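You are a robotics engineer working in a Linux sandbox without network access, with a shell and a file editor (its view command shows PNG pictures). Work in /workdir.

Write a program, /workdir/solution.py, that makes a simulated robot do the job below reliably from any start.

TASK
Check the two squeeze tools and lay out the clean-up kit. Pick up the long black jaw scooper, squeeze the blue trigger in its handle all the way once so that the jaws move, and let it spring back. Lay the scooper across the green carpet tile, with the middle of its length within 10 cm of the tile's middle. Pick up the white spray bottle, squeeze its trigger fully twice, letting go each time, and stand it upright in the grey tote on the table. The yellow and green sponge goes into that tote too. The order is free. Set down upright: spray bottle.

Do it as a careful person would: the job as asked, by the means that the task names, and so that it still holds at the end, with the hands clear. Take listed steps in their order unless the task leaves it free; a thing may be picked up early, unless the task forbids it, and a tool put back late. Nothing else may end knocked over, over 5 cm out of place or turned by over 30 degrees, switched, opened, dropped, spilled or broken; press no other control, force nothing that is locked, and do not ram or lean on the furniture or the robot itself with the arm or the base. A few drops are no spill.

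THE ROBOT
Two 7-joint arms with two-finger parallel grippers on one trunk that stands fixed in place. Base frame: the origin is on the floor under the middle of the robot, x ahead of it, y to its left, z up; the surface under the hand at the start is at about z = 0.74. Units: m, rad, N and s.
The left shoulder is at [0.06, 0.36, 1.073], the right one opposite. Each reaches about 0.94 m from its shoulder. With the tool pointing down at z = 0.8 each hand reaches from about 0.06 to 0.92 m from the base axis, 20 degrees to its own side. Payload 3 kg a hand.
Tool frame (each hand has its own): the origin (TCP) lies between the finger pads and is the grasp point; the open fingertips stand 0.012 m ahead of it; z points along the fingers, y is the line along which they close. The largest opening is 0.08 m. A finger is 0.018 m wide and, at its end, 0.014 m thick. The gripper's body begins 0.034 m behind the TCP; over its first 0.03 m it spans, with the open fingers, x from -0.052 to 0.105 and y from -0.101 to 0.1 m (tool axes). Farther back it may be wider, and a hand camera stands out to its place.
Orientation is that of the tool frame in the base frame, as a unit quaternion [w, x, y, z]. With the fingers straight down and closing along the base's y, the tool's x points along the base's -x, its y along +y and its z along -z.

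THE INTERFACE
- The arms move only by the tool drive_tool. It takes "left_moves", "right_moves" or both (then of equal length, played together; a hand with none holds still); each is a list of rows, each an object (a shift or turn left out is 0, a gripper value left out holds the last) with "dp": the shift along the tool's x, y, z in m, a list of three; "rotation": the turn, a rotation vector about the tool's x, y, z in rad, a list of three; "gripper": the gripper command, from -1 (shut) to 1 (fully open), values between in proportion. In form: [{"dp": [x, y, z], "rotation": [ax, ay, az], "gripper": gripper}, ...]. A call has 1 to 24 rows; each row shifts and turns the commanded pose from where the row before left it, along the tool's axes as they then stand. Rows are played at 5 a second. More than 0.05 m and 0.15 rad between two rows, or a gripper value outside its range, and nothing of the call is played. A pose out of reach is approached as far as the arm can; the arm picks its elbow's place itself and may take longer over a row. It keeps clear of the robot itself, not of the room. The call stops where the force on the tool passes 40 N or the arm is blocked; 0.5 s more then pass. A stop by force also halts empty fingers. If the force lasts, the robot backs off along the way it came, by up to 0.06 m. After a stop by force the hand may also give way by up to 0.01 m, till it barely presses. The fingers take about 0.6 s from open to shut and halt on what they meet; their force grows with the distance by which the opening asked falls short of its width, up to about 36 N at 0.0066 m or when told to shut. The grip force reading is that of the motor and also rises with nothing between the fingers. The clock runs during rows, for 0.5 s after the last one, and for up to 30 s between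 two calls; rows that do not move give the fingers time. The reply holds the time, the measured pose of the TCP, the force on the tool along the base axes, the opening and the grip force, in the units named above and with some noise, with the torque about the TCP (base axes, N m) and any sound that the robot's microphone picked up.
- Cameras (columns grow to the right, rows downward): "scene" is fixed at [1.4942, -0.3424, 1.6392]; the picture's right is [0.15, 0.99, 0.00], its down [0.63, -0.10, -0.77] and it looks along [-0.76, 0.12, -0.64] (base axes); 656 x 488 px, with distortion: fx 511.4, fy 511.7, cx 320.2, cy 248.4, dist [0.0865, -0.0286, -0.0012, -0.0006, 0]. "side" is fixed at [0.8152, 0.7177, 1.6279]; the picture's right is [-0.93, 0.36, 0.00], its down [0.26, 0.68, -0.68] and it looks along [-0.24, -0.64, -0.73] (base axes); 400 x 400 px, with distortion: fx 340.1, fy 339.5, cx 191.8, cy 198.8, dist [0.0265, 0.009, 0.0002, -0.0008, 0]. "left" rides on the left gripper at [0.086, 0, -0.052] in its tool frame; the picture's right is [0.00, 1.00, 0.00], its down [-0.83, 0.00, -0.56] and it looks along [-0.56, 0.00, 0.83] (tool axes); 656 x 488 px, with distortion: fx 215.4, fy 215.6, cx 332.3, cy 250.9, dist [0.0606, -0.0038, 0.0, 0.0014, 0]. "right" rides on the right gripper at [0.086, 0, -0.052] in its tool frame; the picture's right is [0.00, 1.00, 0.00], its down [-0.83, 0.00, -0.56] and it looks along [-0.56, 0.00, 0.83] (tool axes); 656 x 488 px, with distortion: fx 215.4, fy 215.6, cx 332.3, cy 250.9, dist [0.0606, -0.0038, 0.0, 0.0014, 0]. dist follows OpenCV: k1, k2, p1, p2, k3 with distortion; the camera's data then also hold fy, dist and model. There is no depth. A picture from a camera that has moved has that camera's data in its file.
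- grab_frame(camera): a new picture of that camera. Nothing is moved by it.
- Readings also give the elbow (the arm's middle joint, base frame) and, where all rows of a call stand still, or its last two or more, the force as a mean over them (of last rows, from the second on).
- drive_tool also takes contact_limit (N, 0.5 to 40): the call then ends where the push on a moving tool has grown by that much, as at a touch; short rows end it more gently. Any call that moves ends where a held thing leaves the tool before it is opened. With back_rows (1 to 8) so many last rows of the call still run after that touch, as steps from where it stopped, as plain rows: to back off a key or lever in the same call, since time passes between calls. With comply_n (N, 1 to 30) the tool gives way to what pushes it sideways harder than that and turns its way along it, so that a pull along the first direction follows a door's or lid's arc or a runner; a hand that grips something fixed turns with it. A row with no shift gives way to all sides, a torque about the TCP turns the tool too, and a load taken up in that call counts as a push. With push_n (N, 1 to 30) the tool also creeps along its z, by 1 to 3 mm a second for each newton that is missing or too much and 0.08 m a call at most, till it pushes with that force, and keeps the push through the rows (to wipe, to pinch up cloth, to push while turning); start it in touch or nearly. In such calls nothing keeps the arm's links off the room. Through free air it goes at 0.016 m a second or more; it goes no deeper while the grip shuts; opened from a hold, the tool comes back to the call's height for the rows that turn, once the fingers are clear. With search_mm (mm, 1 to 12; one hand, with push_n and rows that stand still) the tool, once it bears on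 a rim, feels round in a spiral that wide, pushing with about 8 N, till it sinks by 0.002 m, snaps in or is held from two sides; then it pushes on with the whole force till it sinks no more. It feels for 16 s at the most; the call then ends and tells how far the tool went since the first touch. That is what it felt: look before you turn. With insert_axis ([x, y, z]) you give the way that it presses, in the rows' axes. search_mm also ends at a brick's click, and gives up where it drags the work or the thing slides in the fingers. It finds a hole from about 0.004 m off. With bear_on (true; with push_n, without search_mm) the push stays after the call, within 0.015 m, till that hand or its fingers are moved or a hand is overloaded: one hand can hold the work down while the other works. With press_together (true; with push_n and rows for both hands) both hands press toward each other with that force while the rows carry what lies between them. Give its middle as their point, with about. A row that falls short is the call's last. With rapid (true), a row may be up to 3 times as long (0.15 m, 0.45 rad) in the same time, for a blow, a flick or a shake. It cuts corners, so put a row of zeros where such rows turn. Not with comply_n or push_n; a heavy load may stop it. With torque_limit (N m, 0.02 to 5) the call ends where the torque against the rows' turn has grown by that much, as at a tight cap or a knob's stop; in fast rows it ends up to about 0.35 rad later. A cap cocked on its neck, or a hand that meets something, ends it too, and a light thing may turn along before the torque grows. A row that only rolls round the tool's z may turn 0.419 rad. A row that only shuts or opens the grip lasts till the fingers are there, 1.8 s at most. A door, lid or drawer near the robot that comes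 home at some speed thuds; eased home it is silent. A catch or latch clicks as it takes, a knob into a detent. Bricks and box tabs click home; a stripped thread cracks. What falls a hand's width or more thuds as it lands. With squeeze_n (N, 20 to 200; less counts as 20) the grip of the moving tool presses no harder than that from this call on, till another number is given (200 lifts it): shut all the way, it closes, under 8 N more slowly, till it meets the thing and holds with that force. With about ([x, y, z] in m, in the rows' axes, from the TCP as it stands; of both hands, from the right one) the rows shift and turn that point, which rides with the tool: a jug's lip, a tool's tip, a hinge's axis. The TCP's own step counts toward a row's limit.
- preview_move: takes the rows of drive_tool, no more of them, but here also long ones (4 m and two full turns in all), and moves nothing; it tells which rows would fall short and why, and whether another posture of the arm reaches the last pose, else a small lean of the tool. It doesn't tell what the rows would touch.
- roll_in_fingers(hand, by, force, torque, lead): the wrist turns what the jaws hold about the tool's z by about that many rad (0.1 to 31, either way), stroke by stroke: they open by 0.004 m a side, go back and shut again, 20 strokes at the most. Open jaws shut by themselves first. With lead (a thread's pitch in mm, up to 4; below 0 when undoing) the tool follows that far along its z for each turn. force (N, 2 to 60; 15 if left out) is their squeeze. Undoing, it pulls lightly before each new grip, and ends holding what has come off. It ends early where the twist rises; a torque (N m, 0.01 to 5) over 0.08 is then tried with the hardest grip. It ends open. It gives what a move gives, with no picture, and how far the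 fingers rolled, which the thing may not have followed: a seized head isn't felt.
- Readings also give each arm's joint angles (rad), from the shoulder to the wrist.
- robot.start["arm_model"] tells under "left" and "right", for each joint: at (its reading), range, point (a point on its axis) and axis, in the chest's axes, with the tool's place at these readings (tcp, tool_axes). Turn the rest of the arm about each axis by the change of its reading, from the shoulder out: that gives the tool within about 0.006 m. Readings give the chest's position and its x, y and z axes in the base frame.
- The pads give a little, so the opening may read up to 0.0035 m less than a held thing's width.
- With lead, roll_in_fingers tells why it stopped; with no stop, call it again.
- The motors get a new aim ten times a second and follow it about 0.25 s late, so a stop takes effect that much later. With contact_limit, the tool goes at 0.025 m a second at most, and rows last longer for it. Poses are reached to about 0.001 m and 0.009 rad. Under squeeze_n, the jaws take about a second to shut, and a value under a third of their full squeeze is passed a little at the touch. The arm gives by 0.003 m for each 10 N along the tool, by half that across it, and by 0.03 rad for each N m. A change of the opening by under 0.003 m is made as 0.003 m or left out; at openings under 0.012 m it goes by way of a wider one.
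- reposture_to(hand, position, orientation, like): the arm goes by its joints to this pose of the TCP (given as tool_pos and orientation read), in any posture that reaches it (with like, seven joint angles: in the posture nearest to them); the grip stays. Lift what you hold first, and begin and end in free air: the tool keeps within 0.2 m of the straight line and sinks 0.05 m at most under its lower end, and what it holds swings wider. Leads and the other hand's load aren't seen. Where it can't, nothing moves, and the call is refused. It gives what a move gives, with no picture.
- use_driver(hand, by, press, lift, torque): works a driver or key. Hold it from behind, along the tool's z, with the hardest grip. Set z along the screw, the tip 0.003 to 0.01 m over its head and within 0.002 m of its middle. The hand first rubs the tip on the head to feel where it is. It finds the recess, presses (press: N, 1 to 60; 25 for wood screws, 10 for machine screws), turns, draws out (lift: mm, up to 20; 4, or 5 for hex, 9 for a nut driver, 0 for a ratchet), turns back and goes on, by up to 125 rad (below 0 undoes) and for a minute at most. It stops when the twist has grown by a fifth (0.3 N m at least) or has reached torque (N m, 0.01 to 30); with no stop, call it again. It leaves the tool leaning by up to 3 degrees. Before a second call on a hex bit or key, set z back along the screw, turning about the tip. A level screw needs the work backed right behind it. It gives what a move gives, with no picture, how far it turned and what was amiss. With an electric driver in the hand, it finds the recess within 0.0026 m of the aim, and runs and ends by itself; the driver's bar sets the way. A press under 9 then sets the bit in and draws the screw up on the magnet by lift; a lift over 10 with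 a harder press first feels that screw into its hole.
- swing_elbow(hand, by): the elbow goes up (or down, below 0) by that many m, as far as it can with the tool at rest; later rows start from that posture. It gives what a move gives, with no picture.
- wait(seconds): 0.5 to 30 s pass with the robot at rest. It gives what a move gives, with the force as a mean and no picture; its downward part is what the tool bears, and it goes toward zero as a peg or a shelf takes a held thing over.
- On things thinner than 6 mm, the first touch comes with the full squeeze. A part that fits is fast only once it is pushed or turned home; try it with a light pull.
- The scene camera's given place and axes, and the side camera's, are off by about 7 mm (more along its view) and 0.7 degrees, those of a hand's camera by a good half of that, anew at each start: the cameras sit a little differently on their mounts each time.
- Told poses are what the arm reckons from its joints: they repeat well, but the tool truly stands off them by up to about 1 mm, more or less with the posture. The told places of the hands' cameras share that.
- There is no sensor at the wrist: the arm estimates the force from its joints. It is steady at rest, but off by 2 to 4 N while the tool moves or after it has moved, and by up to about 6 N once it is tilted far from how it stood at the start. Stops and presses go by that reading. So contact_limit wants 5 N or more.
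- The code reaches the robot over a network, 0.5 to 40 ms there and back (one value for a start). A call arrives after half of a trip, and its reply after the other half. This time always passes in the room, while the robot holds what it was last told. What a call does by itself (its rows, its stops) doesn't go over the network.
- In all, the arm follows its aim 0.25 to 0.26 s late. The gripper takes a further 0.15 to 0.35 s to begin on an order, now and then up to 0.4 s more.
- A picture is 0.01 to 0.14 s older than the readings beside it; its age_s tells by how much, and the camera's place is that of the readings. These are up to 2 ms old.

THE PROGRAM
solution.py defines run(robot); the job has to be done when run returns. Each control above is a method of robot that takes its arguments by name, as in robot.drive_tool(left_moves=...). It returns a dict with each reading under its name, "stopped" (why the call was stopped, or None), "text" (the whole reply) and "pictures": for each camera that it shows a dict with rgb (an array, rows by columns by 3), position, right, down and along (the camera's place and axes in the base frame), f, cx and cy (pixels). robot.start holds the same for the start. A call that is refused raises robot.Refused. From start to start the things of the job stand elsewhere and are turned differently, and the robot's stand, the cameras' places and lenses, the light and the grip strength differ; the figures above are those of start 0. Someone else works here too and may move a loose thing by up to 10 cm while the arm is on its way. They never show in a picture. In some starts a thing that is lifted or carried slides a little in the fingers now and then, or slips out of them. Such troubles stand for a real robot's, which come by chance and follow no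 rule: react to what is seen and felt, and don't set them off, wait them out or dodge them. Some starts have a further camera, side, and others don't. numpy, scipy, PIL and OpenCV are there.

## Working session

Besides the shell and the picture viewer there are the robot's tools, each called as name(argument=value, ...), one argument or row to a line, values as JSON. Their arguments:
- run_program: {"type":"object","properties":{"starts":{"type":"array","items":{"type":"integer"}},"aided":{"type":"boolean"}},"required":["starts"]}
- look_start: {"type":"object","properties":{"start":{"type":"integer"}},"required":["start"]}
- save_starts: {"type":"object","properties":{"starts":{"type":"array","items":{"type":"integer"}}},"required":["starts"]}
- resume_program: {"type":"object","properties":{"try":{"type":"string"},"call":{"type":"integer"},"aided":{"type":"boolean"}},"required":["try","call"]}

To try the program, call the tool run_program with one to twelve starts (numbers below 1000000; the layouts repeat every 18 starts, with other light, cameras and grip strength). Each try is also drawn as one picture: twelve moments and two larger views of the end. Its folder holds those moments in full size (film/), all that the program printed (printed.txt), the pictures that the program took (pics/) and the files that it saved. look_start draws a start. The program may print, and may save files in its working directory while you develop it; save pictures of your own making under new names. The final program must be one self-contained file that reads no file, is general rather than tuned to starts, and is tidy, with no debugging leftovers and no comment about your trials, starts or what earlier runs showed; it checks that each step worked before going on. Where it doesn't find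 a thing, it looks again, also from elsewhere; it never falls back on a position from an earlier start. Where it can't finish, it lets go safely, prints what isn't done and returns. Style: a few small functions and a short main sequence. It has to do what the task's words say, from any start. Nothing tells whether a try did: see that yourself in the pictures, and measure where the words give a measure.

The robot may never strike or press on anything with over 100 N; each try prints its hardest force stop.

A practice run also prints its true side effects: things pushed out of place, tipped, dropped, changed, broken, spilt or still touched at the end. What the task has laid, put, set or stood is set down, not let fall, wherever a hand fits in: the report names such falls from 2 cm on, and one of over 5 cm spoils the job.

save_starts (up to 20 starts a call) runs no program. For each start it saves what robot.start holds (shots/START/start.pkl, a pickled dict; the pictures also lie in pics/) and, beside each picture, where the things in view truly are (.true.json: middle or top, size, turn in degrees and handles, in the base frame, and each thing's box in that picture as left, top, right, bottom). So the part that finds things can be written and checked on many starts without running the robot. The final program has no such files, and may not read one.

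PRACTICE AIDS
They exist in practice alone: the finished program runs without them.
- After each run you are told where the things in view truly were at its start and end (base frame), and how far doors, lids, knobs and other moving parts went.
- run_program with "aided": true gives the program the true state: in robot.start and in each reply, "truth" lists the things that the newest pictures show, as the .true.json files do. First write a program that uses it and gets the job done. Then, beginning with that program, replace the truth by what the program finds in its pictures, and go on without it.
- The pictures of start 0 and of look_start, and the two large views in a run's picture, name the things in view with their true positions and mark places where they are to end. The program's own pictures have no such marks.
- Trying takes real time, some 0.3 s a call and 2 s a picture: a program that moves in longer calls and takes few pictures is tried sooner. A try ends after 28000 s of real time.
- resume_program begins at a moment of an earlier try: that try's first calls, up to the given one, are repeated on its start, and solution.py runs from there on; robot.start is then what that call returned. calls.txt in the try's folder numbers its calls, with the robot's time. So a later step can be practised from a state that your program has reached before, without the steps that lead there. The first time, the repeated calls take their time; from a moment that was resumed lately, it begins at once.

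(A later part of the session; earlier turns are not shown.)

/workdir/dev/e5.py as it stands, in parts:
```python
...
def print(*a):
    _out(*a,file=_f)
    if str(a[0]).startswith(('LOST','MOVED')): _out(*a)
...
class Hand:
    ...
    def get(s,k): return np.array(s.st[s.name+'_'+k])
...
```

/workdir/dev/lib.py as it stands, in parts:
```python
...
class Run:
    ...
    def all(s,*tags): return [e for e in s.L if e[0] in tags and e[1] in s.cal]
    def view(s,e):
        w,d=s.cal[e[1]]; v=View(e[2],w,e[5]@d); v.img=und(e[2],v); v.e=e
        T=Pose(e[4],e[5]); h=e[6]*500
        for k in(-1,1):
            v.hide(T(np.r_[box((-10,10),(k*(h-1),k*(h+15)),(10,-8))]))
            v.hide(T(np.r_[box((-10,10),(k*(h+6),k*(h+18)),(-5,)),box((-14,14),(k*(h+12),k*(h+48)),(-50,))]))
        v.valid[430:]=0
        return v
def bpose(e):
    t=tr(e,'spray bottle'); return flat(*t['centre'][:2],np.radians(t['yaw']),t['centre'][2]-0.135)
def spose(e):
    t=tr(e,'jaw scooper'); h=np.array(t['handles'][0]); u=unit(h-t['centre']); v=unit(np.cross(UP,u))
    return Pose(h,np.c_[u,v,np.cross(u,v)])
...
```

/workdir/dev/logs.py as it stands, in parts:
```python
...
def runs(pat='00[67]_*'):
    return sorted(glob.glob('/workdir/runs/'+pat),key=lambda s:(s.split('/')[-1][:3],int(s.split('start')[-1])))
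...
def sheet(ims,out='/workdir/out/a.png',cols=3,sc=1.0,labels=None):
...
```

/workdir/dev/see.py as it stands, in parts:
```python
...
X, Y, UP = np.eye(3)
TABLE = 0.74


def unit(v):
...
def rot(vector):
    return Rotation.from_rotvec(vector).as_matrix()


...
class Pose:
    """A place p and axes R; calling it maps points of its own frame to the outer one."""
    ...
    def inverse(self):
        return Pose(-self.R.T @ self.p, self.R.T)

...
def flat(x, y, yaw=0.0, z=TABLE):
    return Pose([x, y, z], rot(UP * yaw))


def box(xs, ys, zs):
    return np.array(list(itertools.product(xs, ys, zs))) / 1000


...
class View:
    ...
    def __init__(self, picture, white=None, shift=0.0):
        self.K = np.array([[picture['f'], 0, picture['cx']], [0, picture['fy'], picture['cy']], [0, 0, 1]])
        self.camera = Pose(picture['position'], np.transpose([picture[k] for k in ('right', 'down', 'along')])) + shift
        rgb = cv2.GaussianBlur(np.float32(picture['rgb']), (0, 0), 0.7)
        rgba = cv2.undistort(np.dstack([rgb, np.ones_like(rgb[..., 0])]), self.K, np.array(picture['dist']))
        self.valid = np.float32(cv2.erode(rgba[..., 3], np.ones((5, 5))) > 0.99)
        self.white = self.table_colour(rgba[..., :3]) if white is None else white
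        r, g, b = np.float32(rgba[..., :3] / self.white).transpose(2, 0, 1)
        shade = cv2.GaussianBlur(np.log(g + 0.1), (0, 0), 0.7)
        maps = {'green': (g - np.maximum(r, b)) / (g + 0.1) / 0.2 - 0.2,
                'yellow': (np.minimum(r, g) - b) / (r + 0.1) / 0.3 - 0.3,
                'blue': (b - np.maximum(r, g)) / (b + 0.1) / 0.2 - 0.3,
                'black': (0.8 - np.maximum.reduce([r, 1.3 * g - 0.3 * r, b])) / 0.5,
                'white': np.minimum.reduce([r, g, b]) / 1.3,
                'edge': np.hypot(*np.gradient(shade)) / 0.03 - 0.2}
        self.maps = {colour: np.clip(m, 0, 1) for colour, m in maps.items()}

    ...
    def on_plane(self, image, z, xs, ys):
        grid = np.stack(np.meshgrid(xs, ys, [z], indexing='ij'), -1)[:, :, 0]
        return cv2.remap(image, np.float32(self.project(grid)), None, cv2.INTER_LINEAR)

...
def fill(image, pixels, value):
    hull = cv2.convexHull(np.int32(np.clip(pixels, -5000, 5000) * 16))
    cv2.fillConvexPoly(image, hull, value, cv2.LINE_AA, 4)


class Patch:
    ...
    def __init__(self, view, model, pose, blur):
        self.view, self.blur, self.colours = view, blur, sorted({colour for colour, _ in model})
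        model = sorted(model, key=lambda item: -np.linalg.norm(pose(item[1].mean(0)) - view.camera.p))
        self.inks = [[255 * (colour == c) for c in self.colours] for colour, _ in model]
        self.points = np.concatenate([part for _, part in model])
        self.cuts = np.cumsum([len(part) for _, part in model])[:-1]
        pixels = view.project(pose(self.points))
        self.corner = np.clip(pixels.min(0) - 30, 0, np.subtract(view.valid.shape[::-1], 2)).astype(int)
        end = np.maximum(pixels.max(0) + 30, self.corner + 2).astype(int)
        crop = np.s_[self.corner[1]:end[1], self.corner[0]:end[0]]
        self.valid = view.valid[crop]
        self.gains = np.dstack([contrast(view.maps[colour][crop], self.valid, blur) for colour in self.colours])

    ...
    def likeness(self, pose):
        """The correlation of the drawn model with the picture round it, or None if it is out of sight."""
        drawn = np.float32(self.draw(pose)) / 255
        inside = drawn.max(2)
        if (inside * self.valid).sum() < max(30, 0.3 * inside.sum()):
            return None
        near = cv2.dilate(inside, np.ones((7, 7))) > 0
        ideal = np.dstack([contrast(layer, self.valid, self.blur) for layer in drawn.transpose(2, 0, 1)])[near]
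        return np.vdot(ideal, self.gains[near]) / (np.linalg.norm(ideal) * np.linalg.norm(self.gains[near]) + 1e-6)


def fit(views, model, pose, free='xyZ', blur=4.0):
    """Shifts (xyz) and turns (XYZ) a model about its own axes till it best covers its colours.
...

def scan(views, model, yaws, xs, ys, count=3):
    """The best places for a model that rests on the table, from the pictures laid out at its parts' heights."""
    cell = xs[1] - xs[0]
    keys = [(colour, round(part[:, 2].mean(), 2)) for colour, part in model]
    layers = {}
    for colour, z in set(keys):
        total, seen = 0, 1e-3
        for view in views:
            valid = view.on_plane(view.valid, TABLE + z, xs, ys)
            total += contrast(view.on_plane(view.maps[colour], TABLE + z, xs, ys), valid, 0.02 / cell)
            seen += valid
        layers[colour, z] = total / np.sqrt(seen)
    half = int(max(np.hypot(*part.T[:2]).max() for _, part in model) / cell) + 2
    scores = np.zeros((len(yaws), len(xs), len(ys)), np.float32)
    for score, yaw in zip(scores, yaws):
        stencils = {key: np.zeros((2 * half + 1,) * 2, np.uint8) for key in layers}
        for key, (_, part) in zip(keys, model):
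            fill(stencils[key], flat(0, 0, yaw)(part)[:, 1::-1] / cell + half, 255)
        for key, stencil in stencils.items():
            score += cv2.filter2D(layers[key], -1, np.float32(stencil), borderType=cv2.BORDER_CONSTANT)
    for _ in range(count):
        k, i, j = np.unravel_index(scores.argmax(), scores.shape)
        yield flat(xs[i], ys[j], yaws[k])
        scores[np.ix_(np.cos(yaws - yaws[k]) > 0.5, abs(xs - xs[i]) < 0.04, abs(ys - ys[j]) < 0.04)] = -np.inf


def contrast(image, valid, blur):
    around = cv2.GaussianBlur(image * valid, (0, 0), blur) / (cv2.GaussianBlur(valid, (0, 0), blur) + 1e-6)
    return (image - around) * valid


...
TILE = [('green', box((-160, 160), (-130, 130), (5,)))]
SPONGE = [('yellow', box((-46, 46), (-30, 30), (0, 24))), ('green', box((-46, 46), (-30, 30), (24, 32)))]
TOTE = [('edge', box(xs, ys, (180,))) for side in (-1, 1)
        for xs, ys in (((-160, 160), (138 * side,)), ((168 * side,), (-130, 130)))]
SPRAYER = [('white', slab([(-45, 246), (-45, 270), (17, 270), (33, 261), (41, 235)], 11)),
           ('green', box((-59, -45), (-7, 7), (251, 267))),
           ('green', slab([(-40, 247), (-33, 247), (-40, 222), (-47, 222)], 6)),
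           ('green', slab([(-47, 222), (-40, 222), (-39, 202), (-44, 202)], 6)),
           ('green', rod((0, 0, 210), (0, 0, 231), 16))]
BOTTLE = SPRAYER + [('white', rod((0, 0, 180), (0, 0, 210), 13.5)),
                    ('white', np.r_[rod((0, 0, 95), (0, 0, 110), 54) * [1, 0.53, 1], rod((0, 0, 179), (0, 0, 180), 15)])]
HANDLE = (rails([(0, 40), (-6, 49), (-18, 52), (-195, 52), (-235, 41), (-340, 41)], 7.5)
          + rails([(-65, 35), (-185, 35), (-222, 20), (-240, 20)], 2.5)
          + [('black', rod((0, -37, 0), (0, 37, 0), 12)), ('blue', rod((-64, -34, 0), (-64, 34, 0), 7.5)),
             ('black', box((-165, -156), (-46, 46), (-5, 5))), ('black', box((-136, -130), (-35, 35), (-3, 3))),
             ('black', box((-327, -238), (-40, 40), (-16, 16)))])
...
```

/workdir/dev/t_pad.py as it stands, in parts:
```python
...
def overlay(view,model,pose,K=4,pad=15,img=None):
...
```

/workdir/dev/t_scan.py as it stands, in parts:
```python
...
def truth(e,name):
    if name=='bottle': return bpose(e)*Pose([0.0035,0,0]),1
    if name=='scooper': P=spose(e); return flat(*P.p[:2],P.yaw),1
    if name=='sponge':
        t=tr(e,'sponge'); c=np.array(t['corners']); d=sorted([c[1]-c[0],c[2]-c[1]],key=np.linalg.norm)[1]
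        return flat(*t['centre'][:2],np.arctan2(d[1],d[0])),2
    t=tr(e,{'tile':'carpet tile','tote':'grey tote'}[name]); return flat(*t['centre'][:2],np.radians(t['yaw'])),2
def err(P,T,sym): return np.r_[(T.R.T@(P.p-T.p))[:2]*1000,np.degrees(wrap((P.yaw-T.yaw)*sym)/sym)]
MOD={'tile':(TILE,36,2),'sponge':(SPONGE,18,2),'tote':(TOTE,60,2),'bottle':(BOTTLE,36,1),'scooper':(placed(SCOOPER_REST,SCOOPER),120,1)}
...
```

View /workdir/out/a.png

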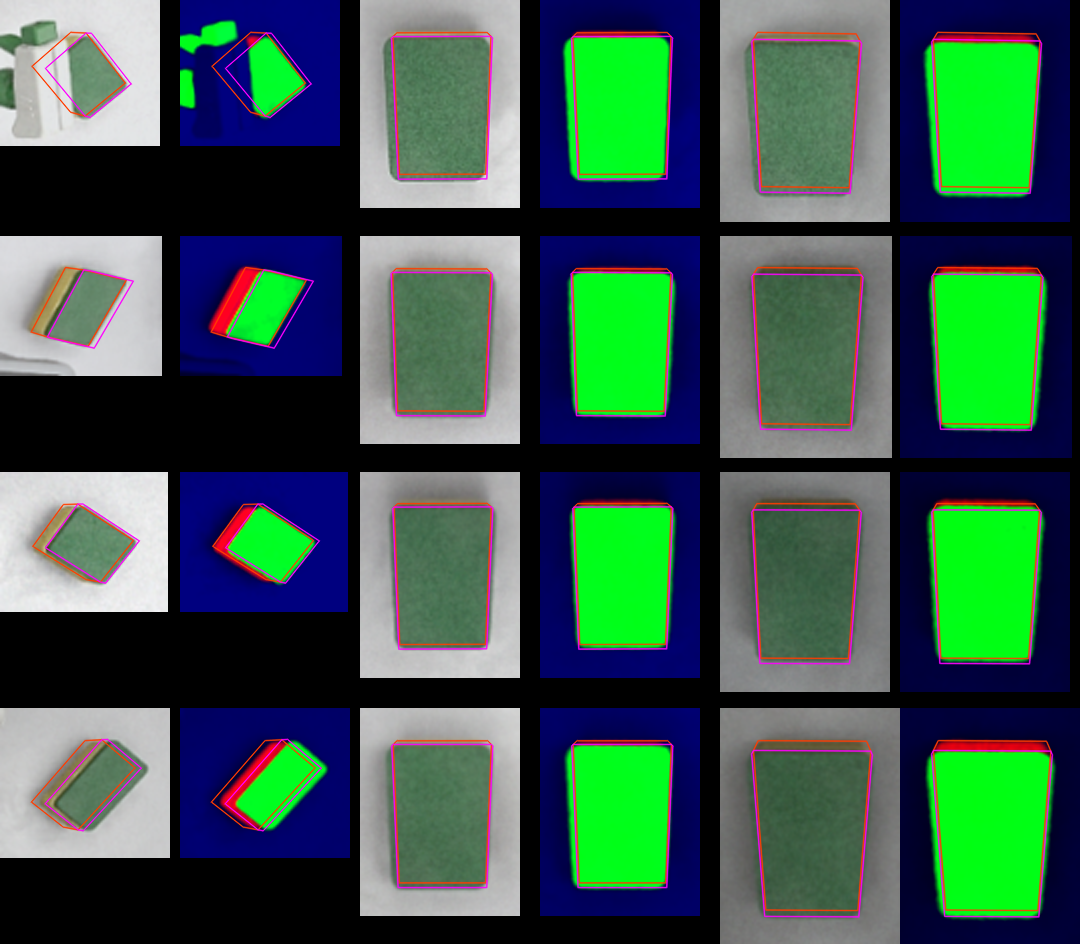

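```bash
cd /workdir/dev && python - <<'E'
s=open('/workdir/dev/see.py').read()
s=s.replace("return np.vdot(ideal, self.gains[near]) / (np.linalg.norm(ideal) * np.linalg.norm(self.gains[near]) + 1e-6)","return np.vdot(ideal, self.gains) / (abs(ideal).sum() + 1e-6)")
s=s.replace("        near = cv2.dilate(inside, np.ones((7, 7))) > 0\n","").replace("drawn.transpose(2, 0, 1)])[near]","drawn.transpose(2, 0, 1)])")
s=s.replace("self.gains = np.dstack([contrast(view.maps[colour][crop], self.valid, blur) for colour in self.colours])","self.gains = np.dstack([np.tanh(contrast(view.maps[c][crop], self.valid, blur) / FAINT[c]) for c in self.colours])")
s=s.replace("total += contrast(view.on_plane(view.maps[colour], TABLE + z, xs, ys), valid, 0.02 / cell)","total += np.tanh(contrast(view.on_plane(view.maps[colour], TABLE + z, xs, ys), valid, 0.02 / cell) / FAINT[colour] / 2)")
s=s.replace("TABLE = 0.74\n","TABLE = 0.74\nFAINT = {'green': 0.2, 'yellow': 0.2, 'blue': 0.2, 'black': 0.15, 'white': 0.05, 'edge': 0.3}\n")
s=s.replace("box((-46, 46), (-30, 30), (0, 24))), ('green', box((-46, 46), (-30, 30), (24, 32)))","box((-46, 46), (-31, 31), (0, 24))), ('green', box((-46, 46), (-31, 31), (24, 32)))")
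open('/workdir/dev/see.py','w').write(s)
E
cat > t_scan3.py <<'E'
from t_scan import *
MOD['bottle']=(SPRAYER,36,1)
TAGS={'bottle':[('survey',0),('survey2',1),('bottle',0),('bottle2',0)],'sponge':[('survey',0),('survey2',0),('sponge',0),('sponge_in',0)],'tote':[('survey',0),('tote',0)],'tile':[('survey',1),('end',0)],'scooper':[('survey',1),('scooper',0),('end',0)]}
RR=[Run(r) for r in runs()]
for n in sys.argv[1:]:
  for tag,idx in TAGS[n]:
    rows=[];bad=[]
    for R in RR:
        es=R.all(tag)[idx:idx+1]
        if not es: continue
        V=[R.view(e) for e in es]; M,k,sym=MOD[n]
        try: T,_=truth(es[0],n)
        except TypeError: continue
        xs,ys=np.arange(0.15,1.1,0.005),np.arange(-0.9,0.7,0.005); yaws=np.arange(k)*2*np.pi/k/sym
        if n=='scooper': yaws=np.radians(np.arange(60,125,3))
        C=[fit(V,M,c,blur=float(os.environ.get('B',4))) for c in scan(V,M,yaws,xs,ys,4)]
        E=[err(c[0],T,sym) for c in C]; rank=[i for i,x in enumerate(E) if np.hypot(*x[:2])<25 and abs(x[2])<25]
        f=max([c[1] for j,c in enumerate(C) if j not in rank]+[0])
        if not rank: bad.append('%s miss f%.2f'%(R.name[9:],f)); continue
        i=max(rank,key=lambda i:C[i][1]); rows.append(np.r_[E[i],C[i][1],f])
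        if C[i][1]<f+0.08 or rank[0]: bad.append('%s r%d %.2f/%.2f'%(R.name[9:],rank[0],C[i][1],f))
    A=np.array(rows); print(n,tag,idx,'mean',A[:,:3].mean(0).round(1),'sd',A[:,:3].std(0).round(1),'max',abs(A[:,:3]).max(0).round(0),'true %.2f..%.2f false max %.2f'%(A[:,3].min(),np.median(A[:,3]),A[:,4].max()),bad)
E
python t_scan3.py bottle sponge tote tile scooper
```

```text
bottle survey 0 mean [-0.8  0.6  0.7] sd [3.1 1.6 1.8] max [5. 3. 3.] true 0.56..0.63 false max 0.32 ['1 miss f0.37', '3 miss f0.27', '4 miss f0.31', '5 r2 0.68/0.28', '6 miss f0.25', '7 miss f0.33', '8 miss f0.27', '9 r1 0.56/0.32', '10 miss f0.27', '11 miss f0.25', '12 miss f0.26', '13 r3 0.69/0.27', '14 miss f0.27', '15 miss f0.27', '16 r2 0.57/0.21', '17 miss f0.28', '21 miss f0.29']Traceback (most recent call last):
  File "/workdir/dev/t_scan3.py", line 22, in <module>
    A=np.array(rows); print(n,tag,idx,'mean',A[:,:3].mean(0).round(1),'sd',A[:,:3].std(0).round(1),'max',abs(A[:,:3]).max(0).round(0),'true %.2f..%.2f false max %.2f'%(A[:,3].min(),np.median(A[:,3]),A[:,4].max()),bad)
                                             ~^^^^^^
IndexError: too many indices for array: array is 1-dimensional, but 2 were indexed
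```

```bash
cd /workdir/dev && python - <<'E'
s=open('/workdir/dev/see.py').read()
s=s.replace("valid, 0.02 / cell) / FAINT[colour] / 2)","valid, 2.0) / FAINT[colour])")
s=s.replace("            score += cv2.filter2D(layers[key], -1, np.float32(stencil), borderType=cv2.BORDER_CONSTANT)",
"            ideal = np.float32(stencil) - cv2.GaussianBlur(np.float32(stencil), (0, 0), 2.0)\n            score += cv2.filter2D(layers[key], -1, ideal, borderType=cv2.BORDER_CONSTANT)")
s=s.replace("/ cell) + 2\n","/ cell) + 6\n")
open('/workdir/dev/see.py','w').write(s)
s=open('t_scan3.py').read()
s=s.replace("A=np.array(rows);","A=np.array(rows or [np.zeros(5)]);")
open('t_scan3.py','w').write(s)
E
python t_scan3.py bottle sponge tote tile scooper
```

```text
bottle survey 0 mean [ 0.3 -1.  -0.2] sd [2.1 1.9 1.7] max [5. 4. 4.] true 0.44..0.57 false max 0.48 ['4 r2 0.45/0.43', '6 miss f0.35', '7 r2 0.46/0.32', '8 miss f0.22', '10 r2 0.50/0.32', '12 r1 0.49/0.37', '14 miss f0.42', '15 r1 0.49/0.30']
bottle survey2 1 mean [ 0.9 -0.3 -0.8] sd [1.8 1.7 1.6] max [3. 3. 3.] true 0.38..0.44 false max 0.35 ['1 miss f0.27', '3 miss f0.23', '4 miss f0.39', '5 miss f0.27', '8 miss f0.27', '9 miss f0.42', '11 miss f0.39', '12 miss f0.34', '13 r2 0.38/0.28', '14 miss f0.40', '16 miss f0.26', '17 miss f0.34', '21 r3 0.40/0.26']
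bottle bottle 0 mean [-0.   0.8  1. ] sd [1.1 3.9 4. ] max [ 2. 15. 16.] true 0.19..0.45 false max 0.47 ['1 r0 0.19/0.36', '3 r1 0.43/0.35', '5 miss f0.21', '7 r1 0.53/0.42', '12 r3 0.33/0.22', '13 miss f0.17', '16 r1 0.39/0.17', '21 r1 0.43/0.28']
bottle bottle2 0 mean [-1.3 -0.2 -0.1] sd [8.  1.  0.7] max [23.  2.  2.] true 0.27..0.41 false max 0.40 ['3 miss f0.23', '5 r0 0.32/0.31', '6 r0 0.46/0.40', '7 r0 0.36/0.30', '8 r2 0.43/0.12', '11 r0 0.33/0.33', '12 r1 0.27/0.30', '13 r1 0.41/0.15', '15 miss f0.17', '16 r3 0.29/0.11', '21 miss f0.21']
sponge survey 0 mean [0.7 0.1 0.4] sd [2.1 3.1 1.2] max [5. 6. 2.] true 0.44..0.54 false max 0.35 []
sponge survey2 0 mean [-0.4  0.6 -0.2] sd [1.9 2.3 1. ] max [3. 4. 3.] true 0.52..0.55 false max 0.32 ['16 miss f0.24']
sponge sponge 0 mean [-0.9  0.  -0. ] sd [1.3 1.3 0.5] max [4. 3. 1.] true 0.58..0.62 false max 0.35 []
sponge sponge_in 0 mean [-1.5  0.2  0.3] sd [1.1 1.2 0.3] max [3. 2. 1.] true 0.60..0.62 false max 0.35 ['8 miss f0.00']
tote survey 0 mean [-0.9 -0.   0.1] sd [3.7 2.3 0.5] max [13.  5.  1.] true 0.33..0.42 false max 0.30 ['2 miss f0.27', '4 r1 0.40/0.27', '7 r1 0.33/0.25', '9 miss f0.30', '12 r1 0.42/0.30', '17 r0 0.36/0.28', '21 r2 0.41/0.28']
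tote tote 0 mean [-0.4  0.3 -0.1] sd [4.1 2.1 0.5] max [13.  4.  1.] true 0.33..0.40 false max 0.48 ['8 r0 0.40/0.48', '17 r0 0.38/0.32']
tile survey 1 mean [0.1 2.5 0.1] sd [3.  2.3 0.5] max [5. 6. 1.] true 0.30..0.36 false max 0.34 ['1 r0 0.33/0.32', '2 r0 0.30/0.31', '3 r0 0.38/0.34', '4 r0 0.36/0.33', '5 r0 0.35/0.32', '6 r0 0.36/0.33', '7 r0 0.33/0.32', '9 r0 0.41/0.34', '10 r0 0.36/0.33', '11 r0 0.40/0.33', '13 r0 0.31/0.32', '14 r0 0.36/0.34', '15 r0 0.39/0.33', '17 r0 0.37/0.33', '21 r0 0.34/0.32']
tile end 0 mean [-0.2  0.8 -0.1] sd [3.1 2.2 0.4] max [7. 5. 1.] true 0.33..0.39 false max 0.31 ['2 r0 0.33/0.29', '4 r0 0.37/0.31', '17 r0 0.36/0.30']
scooper survey 1 mean [1.1 0.  0.1] sd [3.  2.6 0.3] max [6. 5. 1.] true 0.39..0.43 false max 0.22 []
scooper scooper 0 mean [ 2.4 -1.8 -0.1] sd [2.1 2.3 0.3] max [6. 5. 1.] true 0.30..0.35 false max 0.22 []
scooper end 0 mean [ 0.3 -0.7 -0.1] sd [2.9 2.9 0.3] max [6. 6. 1.] true 0.25..0.29 false max 0.18 []
```

```bash
cd /workdir/dev && python -c "
import cv2,numpy as np
for lt in (cv2.LINE_AA,cv2.LINE_8):
  for ang in (0,0.3,0.78):
    o=[]
    for off in (0,.25,.5,.75):
        im=np.zeros((100,100),np.uint8); R=np.array([[np.cos(ang),-np.sin(ang)],[np.sin(ang),np.cos(ang)]])
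        p=np.array([[-20,-20],[20,-20],[20,20],[-20,20]])@R.T+50+off
        cv2.fillConvexPoly(im,np.int32(np.round(p*16)),255,lt,4)
        yy,xx=np.mgrid[:100,:100]; o.append((round((np.sqrt(im.sum()/255)-40)/2,2),round((im*xx).sum()/im.sum()-50-off,2)))
    print(lt,ang,[(float(a),float(b)) for a,b in o])
"
```

```text
16 0 [(0.71, 0.01), (0.72, 0.02), (0.77, 0.03), (0.72, 0.01)]
16 0.3 [(0.66, 0.0), (0.66, 0.0), (0.67, 0.01), (0.66, 0.0)]
16 0.78 [(0.63, 0.0), (0.62, 0.0), (0.63, -0.0), (0.62, 0.0)]
8 0 [(0.5, 0.0), (0.5, -0.25), (0.5, 0.5), (0.5, 0.25)]
8 0.3 [(0.49, 0.04), (0.49, -0.08), (0.44, 0.08), (0.49, 0.11)]
8 0.78 [(0.24, 0.12), (0.4, 0.06), (0.52, -0.05), (0.68, -0.0)]
```

```bash
cd /workdir/dev && python - <<'E'
s=open('/workdir/dev/see.py').read()
s=s.replace("total += np.tanh(contrast(view.on_plane(view.maps[colour], TABLE + z, xs, ys), valid, 2.0) / FAINT[colour])","total += contrast(view.on_plane(view.maps[colour], TABLE + z, xs, ys), valid, 0.02 / cell)")
s=s.replace("            ideal = np.float32(stencil) - cv2.GaussianBlur(np.float32(stencil), (0, 0), 2.0)\n            score += cv2.filter2D(layers[key], -1, ideal, borderType=cv2.BORDER_CONSTANT)",
"            score += cv2.filter2D(layers[key], -1, np.float32(stencil), borderType=cv2.BORDER_CONSTANT)")
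s=s.replace("/ cell) + 6\n","/ cell) + 2\n")
s=s.replace("           ('green', box((-59, -45)","           ('black', box((-41, 22), (-0.2, 0.2), (270,))),\n           ('green', box((-59, -45)") if 0 else s
open('/workdir/dev/see.py','w').write(s)
E
cat > t_fit.py <<'E'
from t_scan import *
import see
MOD['bottle']=(SPRAYER,36,1)
TAGS={'bottle':[('bottle',0),('bottle',1),('bottle2',0),('bottle2',1),('parked',0),('bottle_in',0)],'sponge':[('sponge',0),('sponge2',0),('sponge_in',0)],'tote':[('survey',0),('tote',0)],'tile':[('survey',1),('end',0)],'scooper':[('survey',1),('scooper',0),('scooper2',0),('end',0)]}
RR=[Run(r) for r in runs()]
rng=np.random.default_rng(0)
if os.environ.get('LIN'):
    for k in see.FAINT: see.FAINT[k]*=float(os.environ['LIN'])
for n in sys.argv[1:]:
  for tag,idx in TAGS[n]:
    rows=[];bad=[]
    for R in RR:
        es=R.all(tag)[idx:idx+1]
        if not es: continue
        V=[R.view(e) for e in es]; M,k,sym=MOD[n]
        try: T,_=truth(es[0],n)
        except TypeError: continue
        if n=='bottle' and tr(es[0],'spray bottle')['tilt']>1: continue
        B=float(os.environ.get('B',4))
        P0=T*Pose([*rng.normal(0,.004,2),0],rot(UP*rng.normal(0,{'scooper':.01,'tote':.02}.get(n,.06))))
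        P,q=fit(V,M,fit(V,M,P0,blur=2*B)[0],blur=B)
        f=0
        for a in rng.uniform(0,6.3,4):
            P2,q2=fit(V,M,T+rng.uniform(.02,.07)*np.array([np.cos(a),np.sin(a),0]),blur=B)
            if np.linalg.norm(P2.p-P.p)>.006: f=max(f,q2)
        rows.append(np.r_[err(P,T,sym),q,f])
        if np.hypot(*rows[-1][:2])>5 or q<f+.05: bad.append('%s %s %.2f/%.2f'%(R.name[9:],rows[-1][:3].round().astype(int).tolist(),q,f))
    A=np.array(rows); print(n,tag,idx,'mean',A[:,:3].mean(0).round(1),'sd',A[:,:3].std(0).round(1),'true %.2f..%.2f false %.2f..%.2f'%(A[:,3].min(),np.median(A[:,3]),np.median(A[:,4]),A[:,4].max()),bad)
E
python t_fit.py bottle sponge; LIN=3 python t_fit.py bottle
```

```text
bottle bottle 0 mean [ 0.4 -0.2 -0.2] sd [1.2 1.1 0.6] true 0.33..0.45 false 0.16..0.45 []
bottle bottle 1 mean [ 1.5 -0.3 -0.3] sd [1.2 1.3 0.6] true 0.45..0.48 false 0.22..0.51 ['21 [2, 1, 1] 0.53/0.51']
bottle bottle2 0 mean [ 0.1 -1.1  0.1] sd [5.  4.2 1.9] true 0.04..0.42 false 0.12..0.50 ['11 [16, 1, -1] 0.36/0.50', '14 [-12, -18, 8] 0.04/0.06']
bottle bottle2 1 mean [ 1.3 -0.6 -0. ] sd [1.4 1.1 0.5] true 0.43..0.56 false 0.26..0.48 []
bottle parked 0 mean [ 1.5 -0.8 -0.1] sd [1.6 1.2 0.7] true 0.37..0.42 false 0.19..0.27 []
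bottle bottle_in 0 mean [ 2.7 -0.4 -0.3] sd [1.4 1.4 0.4] true 0.52..0.63 false 0.39..0.48 []
sponge sponge 0 mean [-1.2  0.1 -0.2] sd [1.2 1.3 0.4] true 0.59..0.62 false 0.01..0.32 []
sponge sponge2 0 mean [-0.7 -0.  -0.1] sd [2.8 0.9 0.3] true 0.19..0.59 false 0.16..0.63 ['8 [11, -1, 0] 0.19/0.63']
sponge sponge_in 0 mean [-1.6  0.1  0.2] sd [1.3 1.1 0.5] true 0.00..0.61 false 0.00..0.22 ['8 [-4, 0, 1] 0.00/0.00']
bottle bottle 0 mean [ 0.4 -0.2 -0.2] sd [1.1 1.1 0.6] true 0.18..0.24 false 0.07..0.15 ['5 [1, 0, 0] 0.19/0.15']
bottle bottle 1 mean [ 1.5 -0.2  0. ] sd [1.1 1.3 0.6] true 0.25..0.29 false 0.11..0.26 ['13 [3, -2, -1] 0.31/0.26']
bottle bottle2 0 mean [-0.3 -0.8 -1.2] sd [1.3 3.4 3.5] true 0.07..0.23 false 0.06..0.23 ['12 [1, -2, 0] 0.28/0.23', '14 [-1, -14, -15] 0.07/0.03']
bottle bottle2 1 mean [ 1.2 -0.6 -0. ] sd [1.4 1.1 0.5] true 0.24..0.34 false 0.09..0.26 []
bottle parked 0 mean [ 1.4 -0.8 -0.1] sd [1.6 1.2 0.7] true 0.19..0.24 false 0.12..0.28 ['14 [-1, 1, 1] 0.20/0.19', '21 [1, -2, 0] 0.19/0.18']
bottle bottle_in 0 mean [ 2.5 -0.3 -0.4] sd [1.3 1.4 0.4] true 0.32..0.41 false 0.25..0.34 ['2 [5, -2, -1] 0.41/0.25']
```

```bash
cd /workdir/dev && python - <<'E'
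s=open('/workdir/dev/see.py').read()
a=s.index("def scan("); b=s.index("def contrast(")
s=s[:a]+'''def scan(views, model, yaws, xs, ys, count=4):
    """The best places for a model that rests on the table, from the pictures laid out at its parts' heights."""
    cell = xs[1] - xs[0]
    blur = max(2.0, np.ptp(np.concatenate([part for _, part in model]), axis=0)[:2].min() / cell / 12)
    keys = [(colour, round(part[:, 2].max(), 2)) for colour, part in model]
    layers = {}
    for colour, z in set(keys):
        total, seen = 0, 1e-3
        for view in views:
            valid = view.on_plane(view.valid, TABLE + z, xs, ys)
            total += np.tanh(contrast(view.on_plane(view.maps[colour], TABLE + z, xs, ys), valid, blur) / FAINT[colour])
            seen += valid
        layers[colour, z] = total / np.sqrt(seen)
    half = int(max(np.hypot(*part.T[:2]).max() for _, part in model) / cell + 3 * blur)
    scores = np.zeros((len(yaws), len(xs), len(ys)), np.float32)
    for score, yaw in zip(scores, yaws):
        stencils = {key: np.zeros((2 * half + 1,) * 2, np.uint8) for key in layers}
        for key, (_, part) in zip(keys, model):
            fill(stencils[key], flat(0, 0, yaw)(part)[:, 1::-1] / cell + half, 255)
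        for key, stencil in stencils.items():
            ideal = np.float32(stencil) - cv2.GaussianBlur(np.float32(stencil), (0, 0), blur)
            score += cv2.filter2D(layers[key], -1, ideal / abs(ideal).sum(), borderType=cv2.BORDER_CONSTANT)
    for _ in range(count):
        k, i, j = np.unravel_index(scores.argmax(), scores.shape)
        yield flat(xs[i], ys[j], yaws[k])
        scores[np.ix_(np.cos(yaws - yaws[k]) > 0.8, abs(xs - xs[i]) < 0.025, abs(ys - ys[j]) < 0.025)] = -np.inf


'''+s[b:]
open('/workdir/dev/see.py','w').write(s)
s=open('t_scan3.py').read()
s=s.replace("C=[fit(V,M,c,blur=float(os.environ.get('B',4))) for c in scan(V,M,yaws,xs,ys,4)]",
"""cell=float(os.environ.get('C',.005)); xs,ys=np.arange(0.15,1.1,cell),np.arange(-0.9,0.7,cell)
        C=[fit(V,M,c,blur=float(os.environ.get('B',4))) for c in scan(V,M[:int(os.environ.get('K',99))],yaws,xs,ys,4)]""")
open('t_scan3.py','w').write(s)
E
K=2 C=0.003 python t_scan3.py bottle; echo; C=0.003 python t_scan3.py bottle;  python t_scan3.py sponge tote tile scooper
```

```text
bottle survey 0 mean [ 0.2 -0.8  0.2] sd [2.2 1.9 1.7] max [5. 4. 4.] true 0.43..0.52 false max 0.47 ['4 r0 0.46/0.44', '12 miss f0.51', '14 r0 0.45/0.43', '15 r0 0.49/0.45', '17 r0 0.45/0.46']
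bottle survey2 1 mean [ 0.8  0.2 -0.8] sd [1.5 1.7 2.3] max [3. 3. 5.] true 0.27..0.39 false max 0.49 ['1 miss f0.44', '4 r0 0.30/0.48', '5 miss f0.45', '6 miss f0.36', '8 miss f0.33', '9 r0 0.49/0.49', '10 r0 0.44/0.45', '11 r0 0.27/0.38', '12 r2 0.33/0.34', '13 r0 0.36/0.47', '14 miss f0.44', '15 r0 0.47/0.45', '16 r1 0.28/0.22', '17 miss f0.36', '21 r1 0.40/0.43']
bottle bottle 0 mean [ 0.4 -0.2 -0.1] sd [1.1 1.1 0.6] max [3. 2. 1.] true 0.37..0.46 false max 0.47 ['3 r1 0.43/0.31', '12 miss f0.16']
bottle bottle2 0 mean [ 0.6 -0.2 -2.1] sd [3.3 4.2 4.7] max [11. 11. 15.] true 0.21..0.41 false max 0.37 ['2 r0 0.30/0.25', '3 miss f0.11', '5 r0 0.21/0.23', '8 r1 0.44/0.14', '12 r0 0.44/0.37', '14 r1 0.37/0.19', '15 miss f0.15', '16 miss f0.13', '21 miss f0.13']

bottle survey 0 mean [-3.6 -1.  -0.2] sd [8.3 1.8 1.6] max [22.  4.  3.] true 0.19..0.52 false max 0.36 ['3 r2 0.61/0.22', '6 r3 0.46/0.21', '7 r1 0.44/0.11', '8 r1 0.19/0.17', '10 r0 0.32/0.26', '11 r2 0.61/0.24', '12 miss f0.34', '14 r3 0.30/0.24', '16 r3 0.56/0.36']
bottle survey2 1 mean [-0.3 -1.   0.5] sd [4.7 2.6 5.2] max [17.  7. 18.] true 0.13..0.39 false max 0.44 ['1 miss f0.40', '3 r0 0.40/0.44', '4 r1 0.33/0.43', '6 miss f0.19', '8 miss f0.33', '9 r1 0.50/0.18', '11 r1 0.27/0.15', '12 r2 0.13/0.37', '14 r3 0.37/0.42', '16 miss f0.17', '17 r1 0.29/0.38', '21 r0 0.40/0.41']
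bottle bottle 0 mean [0.1 0.2 0.1] sd [1.1 0.9 0.6] max [2. 2. 1.] true 0.39..0.48 false max 0.36 ['5 miss f0.21', '7 r3 0.53/0.17', '11 r3 0.58/0.12', '12 miss f0.18', '13 miss f0.14', '15 miss f0.15', '17 miss f0.24']
bottle bottle2 0 mean [-0.7 -1.  -1.4] sd [0.9 2.9 3.5] max [ 2. 10. 12.] true 0.15..0.40 false max 0.27 ['2 r0 0.30/0.24', '3 r0 0.15/0.12', '5 miss f0.15', '7 r3 0.48/0.19', '11 miss f0.11', '12 miss f0.18', '13 miss f0.11', '15 miss f0.11', '16 r1 0.29/0.14', '17 miss f0.17', '21 r0 0.16/0.13']
sponge survey 0 mean [0.7 0.  0.5] sd [2.1 3.1 1.2] max [4. 6. 2.] true 0.44..0.54 false max 0.25 []
sponge survey2 0 mean [-0.4  0.7 -0.3] sd [1.8 2.4 1. ] max [3. 5. 3.] true 0.51..0.55 false max 0.25 ['16 miss f0.25']
sponge sponge 0 mean [-1.1 -0.  -0. ] sd [1.1 1.3 0.5] max [4. 3. 1.] true 0.58..0.62 false max 0.35 []
sponge sponge_in 0 mean [-1.4  0.2  0.3] sd [1.  1.1 0.3] max [3. 2. 1.] true 0.59..0.62 false max 0.34 ['8 miss f0.00']
tote survey 0 mean [-0.4  0.6 -0.2] sd [4.4 3.  1.2] max [13.  9.  5.] true 0.20..0.41 false max 0.31 ['2 r1 0.20/0.27']
tote tote 0 mean [-0.4  0.3 -0.1] sd [4.1 2.1 0.5] max [13.  4.  1.] true 0.33..0.40 false max 0.30 []
tile survey 1 mean [-0.1  2.4  0.1] sd [2.9 2.4 0.5] max [5. 7. 1.] true 0.30..0.36 false max 0.34 ['1 r0 0.33/0.32', '2 r0 0.30/0.31', '3 r0 0.38/0.34', '4 r0 0.36/0.33', '5 r0 0.36/0.32', '6 r0 0.36/0.33', '7 r0 0.33/0.32', '9 r0 0.41/0.34', '10 r0 0.36/0.33', '11 r0 0.41/0.33', '13 r0 0.31/0.32', '14 r0 0.36/0.34', '15 r0 0.39/0.33', '17 r0 0.37/0.33', '21 r0 0.34/0.32']
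tile end 0 mean [-0.3  0.9  0. ] sd [2.9 2.  0.4] max [7. 4. 1.] true 0.34..0.39 false max 0.31 ['2 r0 0.34/0.29', '4 r0 0.37/0.31', '17 r0 0.36/0.30']
scooper survey 1 mean [ 1.2 -0.   0.1] sd [3.1 2.6 0.3] max [7. 5. 1.] true 0.39..0.44 false max 0.22 []
scooper scooper 0 mean [ 2.5 -1.8 -0.1] sd [2.1 2.4 0.3] max [6. 5. 1.] true 0.30..0.36 false max 0.21 []
scooper end 0 mean [-0.1 -0.7 -0. ] sd [2.7 2.7 0.3] max [5. 5. 1.] true 0.25..0.29 false max 0.17 []
```

```bash
cd /workdir/dev && cat > t_4.py <<'E'
from t_scan import *
import see
def ring(c,d0,d1,z=180): return [(c, box(xs, ys, (z,))) for s in (-1, 1) for xs, ys in (((-160, 160), (s*(138+d0),s*(138+d1))), ((s*(168+d0),s*(168+d1)), (-130, 130)))]
VAR={'tote_e':(TOTE,60,2),'tote_ee':(ring('edge',0,0)+ring('edge',12,12),60,2),'tote_we':(ring('edge',0,0)+ring('white',3,10),60,2),'tote_w':(ring('white',1,11),60,2),'bottle_5':(SPRAYER,36,1),'bottle_2':(SPRAYER[:2],36,1),'bottle_g':(SPRAYER[1:],36,1),'sponge_':MOD['sponge'],'tile_':MOD['tile']}
RR=[Run(r) for r in runs()]
for name in sys.argv[1:]:
  n=name.split('_')[0]; M,k,sym=VAR[name]
  for tags in (['survey','survey2'],['tote'])[:2 if n=='tote' else 1]:
    rows=[];bad=[]
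    for R in RR:
        es=R.all(*tags)
        if not es: continue
        V=[R.view(e) for e in es]
        for e in es:
            try: T,_=truth(e,n); break
            except TypeError: pass
        cell=float(os.environ.get('C',.005)); xs,ys=np.arange(0.15,1.1,cell),np.arange(-0.9,0.7,cell); yaws=np.arange(k)*2*np.pi/k/sym
        C=[fit(V,SPRAYER if n=='bottle' else M,c,blur=float(os.environ.get('B',4))) for c in scan(V,M,yaws,xs,ys,4)]
        E=[err(c[0],T,sym) for c in C]; rank=[i for i,x in enumerate(E) if np.hypot(*x[:2])<20 and abs(x[2])<25]
        f=max([c[1] for j,c in enumerate(C) if j not in rank]+[0])
        if not rank: bad.append('%s miss f%.2f'%(R.name[9:],f)); continue
        i=max(rank,key=lambda i:C[i][1]); rows.append(np.r_[E[i],C[i][1],f])
        if C[i][1]<f+0.04 or rank[0]: bad.append('%s r%d %.2f/%.2f'%(R.name[9:],rank[0],C[i][1],f))
    A=np.array(rows or [np.zeros(5)]); print(name,tags,'mean',A[:,:3].mean(0).round(1),'sd',A[:,:3].std(0).round(1),'max',abs(A[:,:3]).max(0).round(0),'true %.2f..%.2f false max %.2f'%(A[:,3].min(),np.median(A[:,3]),A[:,4].max()),bad)
E
python t_4.py tote_e tote_ee tote_we tote_w & (C=0.004 python t_4.py bottle_5 bottle_2 bottle_g; B=8 python t_4.py sponge_ tile_); wait
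```

```text
bottle_5 ['survey', 'survey2'] mean [ 0.5 -1.  -0.2] sd [2.2 1.5 1.5] max [5. 4. 3.] true 0.31..0.39 false max 0.24 ['9 r2 0.31/0.18', '11 r1 0.39/0.13', '12 miss f0.13']
bottle_2 ['survey', 'survey2'] mean [ 0.4 -1.  -0.2] sd [2.2 1.4 1.7] max [5. 4. 4.] true 0.30..0.39 false max 0.33 ['9 r0 0.30/0.33']
bottle_g ['survey', 'survey2'] mean [ 0.8 -1.1 -0.2] sd [2.  1.6 1.7] max [5. 4. 5.] true 0.35..0.40 false max 0.21 ['4 r2 0.36/0.12', '6 miss f0.11', '8 r1 0.35/0.10', '9 miss f0.18', '11 r1 0.39/0.13', '12 miss f0.13', '13 r1 0.49/0.10']
tote_e ['survey', 'survey2'] mean [-1.1  1.  -0. ] sd [3.5 3.  0.5] max [13.  8.  1.] true 0.21..0.29 false max 0.23 ['8 r0 0.27/0.23']
tote_e ['tote'] mean [-0.4  0.3 -0.1] sd [4.1 2.1 0.5] max [13.  4.  1.] true 0.33..0.40 false max 0.30 []
tote_ee ['survey', 'survey2'] mean [-0.3  1.1 -0.2] sd [3.1 3.3 1.1] max [ 8. 11.  4.] true 0.14..0.26 false max 0.22 ['2 r0 0.14/0.13']
tote_ee ['tote'] mean [-1.   1.6 -0.2] sd [3.5 3.2 0.4] max [13.  9.  1.] true 0.22..0.36 false max 0.27 ['17 r0 0.22/0.22']
tote_we ['survey', 'survey2'] mean [-0.2 -0.2  0.1] sd [2.5 2.4 0.3] max [5. 5. 1.] true 0.26..0.38 false max 0.30 []
tote_we ['tote'] mean [-0.7 -0.3 -0.1] sd [2.3 2.3 0.6] max [4. 4. 1.] true 0.29..0.38 false max 0.27 ['9 r0 0.29/0.27']
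tote_w ['survey', 'survey2'] mean [-0.1 -0.4  0.1] sd [2.1 2.6 0.5] max [5. 7. 1.] true 0.32..0.45 false max 0.36 []
tote_w ['tote'] mean [-0.6  0.1 -0.1] sd [1.7 1.5 0.5] max [3. 4. 1.] true 0.35..0.42 false max 0.35 []
sponge_ ['survey', 'survey2'] mean [ 1.4 -0.8  0.1] sd [2.3 3.1 1.1] max [7. 8. 3.] true 0.35..0.51 false max 0.27 []
tile_ ['survey', 'survey2'] mean [ 1.1  0.1 -0.3] sd [2.1 2.1 0.3] max [5. 6. 1.] true 0.45..0.52 false max 0.35 []
```

```bash
cd /workdir/dev && python - <<'E'
s=open('/workdir/dev/see.py').read()
a=s.index("TOTE = "); b=s.index("SPRAYER =")
s=s[:a]+"""TOTE = [('white', box(xs, ys, (180,))) for s in (-1, 1)
        for xs, ys in (((-160, 160), (139 * s, 149 * s)), ((169 * s, 179 * s), (-130, 130)))]
"""+s[b:]
s=s.replace(",\n                'edge': np.hypot(*np.gradient(shade)) / 0.03 - 0.2}","}").replace("        shade = cv2.GaussianBlur(np.log(g + 0.1), (0, 0), 0.7)\n","").replace(", 'edge': 0.3}","}")
open('/workdir/dev/see.py','w').write(s)
E
cat > t_held.py <<'E'
from t_scan import *
RR=[Run(r) for r in runs()]; rng=np.random.default_rng(0); ims=[]
for name,M,free in (('green',SPRAYER[1:],'xzY'),('all',BOTTLE,'xzY'),('all xyz',BOTTLE,'xyzY')):
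  rows=[]
  for R in RR:
    for e in R.all('side'):
        v=R.view(e); T=bpose(e)*Pose([.0035,0,0]); piv=np.array(tr(e,'spray bottle trigger')['pivot'])
        st=R.all('station')[0]; P0=flat(*st[4][:2],np.pi,st[4][2]-.256)*Pose([.0015,0,0])
        P0=P0*Pose([rng.normal(0,.004),0,rng.normal(0,.006)])
        P,q=fit([v],M,fit([v],M,P0,free,12)[0],free,4)
        rows.append(np.r_[(P([-.0365,0,.248])-piv)*1000,np.degrees(np.arccos(P.R[2,2])),tr(e,'spray bottle')['tilt'],q])
        if name=='all' and len(ims)<4 and len(rows)%4==0: ims.append(overlay(v,M,P,K=1,img=v.img))
  A=np.array(rows); print(name,A[:,:3].mean(0),A[:,:3].std(0),'tilt err',(A[:,3]-A[:,4]).round(1),A[:,5].min())
for tag in('handle0','handle'):
 for free in('xyzZ','xyzYZ'):
  rows=[]
  for R in RR:
    for e in R.all(tag):
        v=R.view(e); T=spose(e); P0=T*Pose(rng.normal(0,.004,3))
        P,q=fit([v],HANDLE,fit([v],HANDLE,P0,free,10)[0],free,3)
        rows.append(np.r_[(T.inverse()*P)([-.064,0,0])*1000+[64,0,0],q])
        if len(ims)<8 and len(rows)%4==0: ims.append(overlay(v,HANDLE,P,K=1,img=v.img))
  A=np.array(rows); print(tag,free,A.mean(0),A.std(0),abs(A).max(0),A[:,3].min())
sheet(ims,cols=4)
E
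python t_held.py; python t_fit.py scooper
```

```text
green [ 2.016  -0.4176  0.7962] [0.952  0.4462 1.3921] tilt err [ 2.   0.8 -2.   0.5 -3.3  1.   1.5  0.7  2.1  1.   0.5  1.1  2.3  1.6  3.2  2.8  2.6] 0.23870132863521576
all [ 1.0478 -0.4176 -1.7072] [0.8341 0.4462 1.8037] tilt err [ 0.9 -0.2  0.5  0.5 -0.4  0.8  0.1  0.3  0.3 -0.6  0.3  0.3  0.1  0.4  0.1  0.2  0.4] 0.23325954377651215
all xyz [ 0.9468 -1.8571 -2.0252] [1.0655 3.6044 2.1547] tilt err [ 1.  -0.   0.6  0.7 -0.3  0.   0.1  0.3  0.2 -0.3  0.1  0.2  0.3  0.2  1.   0.1  1. ] 0.25126492977142334
handle0 xyzZ [ 1.5319 -1.6244 -6.7359  0.3641] [1.4168 0.9902 2.0667 0.0275] [ 4.1301  3.0211 10.7241  0.3999] 0.3062079846858978
handle0 xyzYZ [ 1.9846 -1.805  -7.7454  0.3577] [1.2893 1.0776 1.3569 0.032 ] [4.1437 3.612  9.8436 0.4048] 0.30789580941200256
handle xyzZ [ 0.9787 -2.2515 -2.9172  0.2955] [0.8882 0.5377 1.0797 0.0244] [2.1352 3.41   4.656  0.3299] 0.24216490983963013
handle xyzYZ [ 1.0515 -2.1858 -2.9853  0.2951] [0.7044 0.5794 0.8528 0.0252] [2.4067 3.2288 4.3396 0.3316] 0.24311712384223938
scooper survey 1 mean [ 1.  -0.3 -0. ] sd [3.3 2.6 0.3] true 0.38..0.43 false 0.21..0.27 ['1 [0, 5, 1] 0.40/0.19', '3 [6, -1, 0] 0.43/0.19', '8 [5, -4, 0] 0.44/0.22', '17 [5, 0, 0] 0.41/0.20', '21 [7, -4, 0] 0.44/0.19']
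scooper scooper 0 mean [ 4.3 -1.4 -0. ] sd [7.4 2.3 0.3] true 0.17..0.35 false 0.17..0.22 ['4 [3, 4, 1] 0.34/0.17', '8 [6, -4, 0] 0.40/0.22', '10 [31, -3, 0] 0.17/0.17', '17 [6, -4, 0] 0.38/0.20', '21 [5, -1, 0] 0.36/0.19']
scooper scooper2 0 mean [3.8 2.8 0.5] sd [0.5 2.9 0.4] true 0.19..0.23 false 0.10..0.15 ['4 [3, 8, 1] 0.22/0.06', '6 [4, 7, 1] 0.26/0.10', '9 [4, 4, 1] 0.21/0.08', '12 [3, 5, 1] 0.23/0.10', '13 [4, 4, 1] 0.24/0.09', '14 [3, 4, 1] 0.23/0.09', '15 [3, 5, 1] 0.22/0.08', '17 [4, 5, 1] 0.19/0.13']
scooper end 0 mean [-1.4 -0.5 -0.1] sd [5.2 2.7 0.3] true 0.21..0.29 false 0.16..0.19 ['4 [-18, 5, 0] 0.21/0.07', '12 [-3, 4, 0] 0.30/0.17']
```

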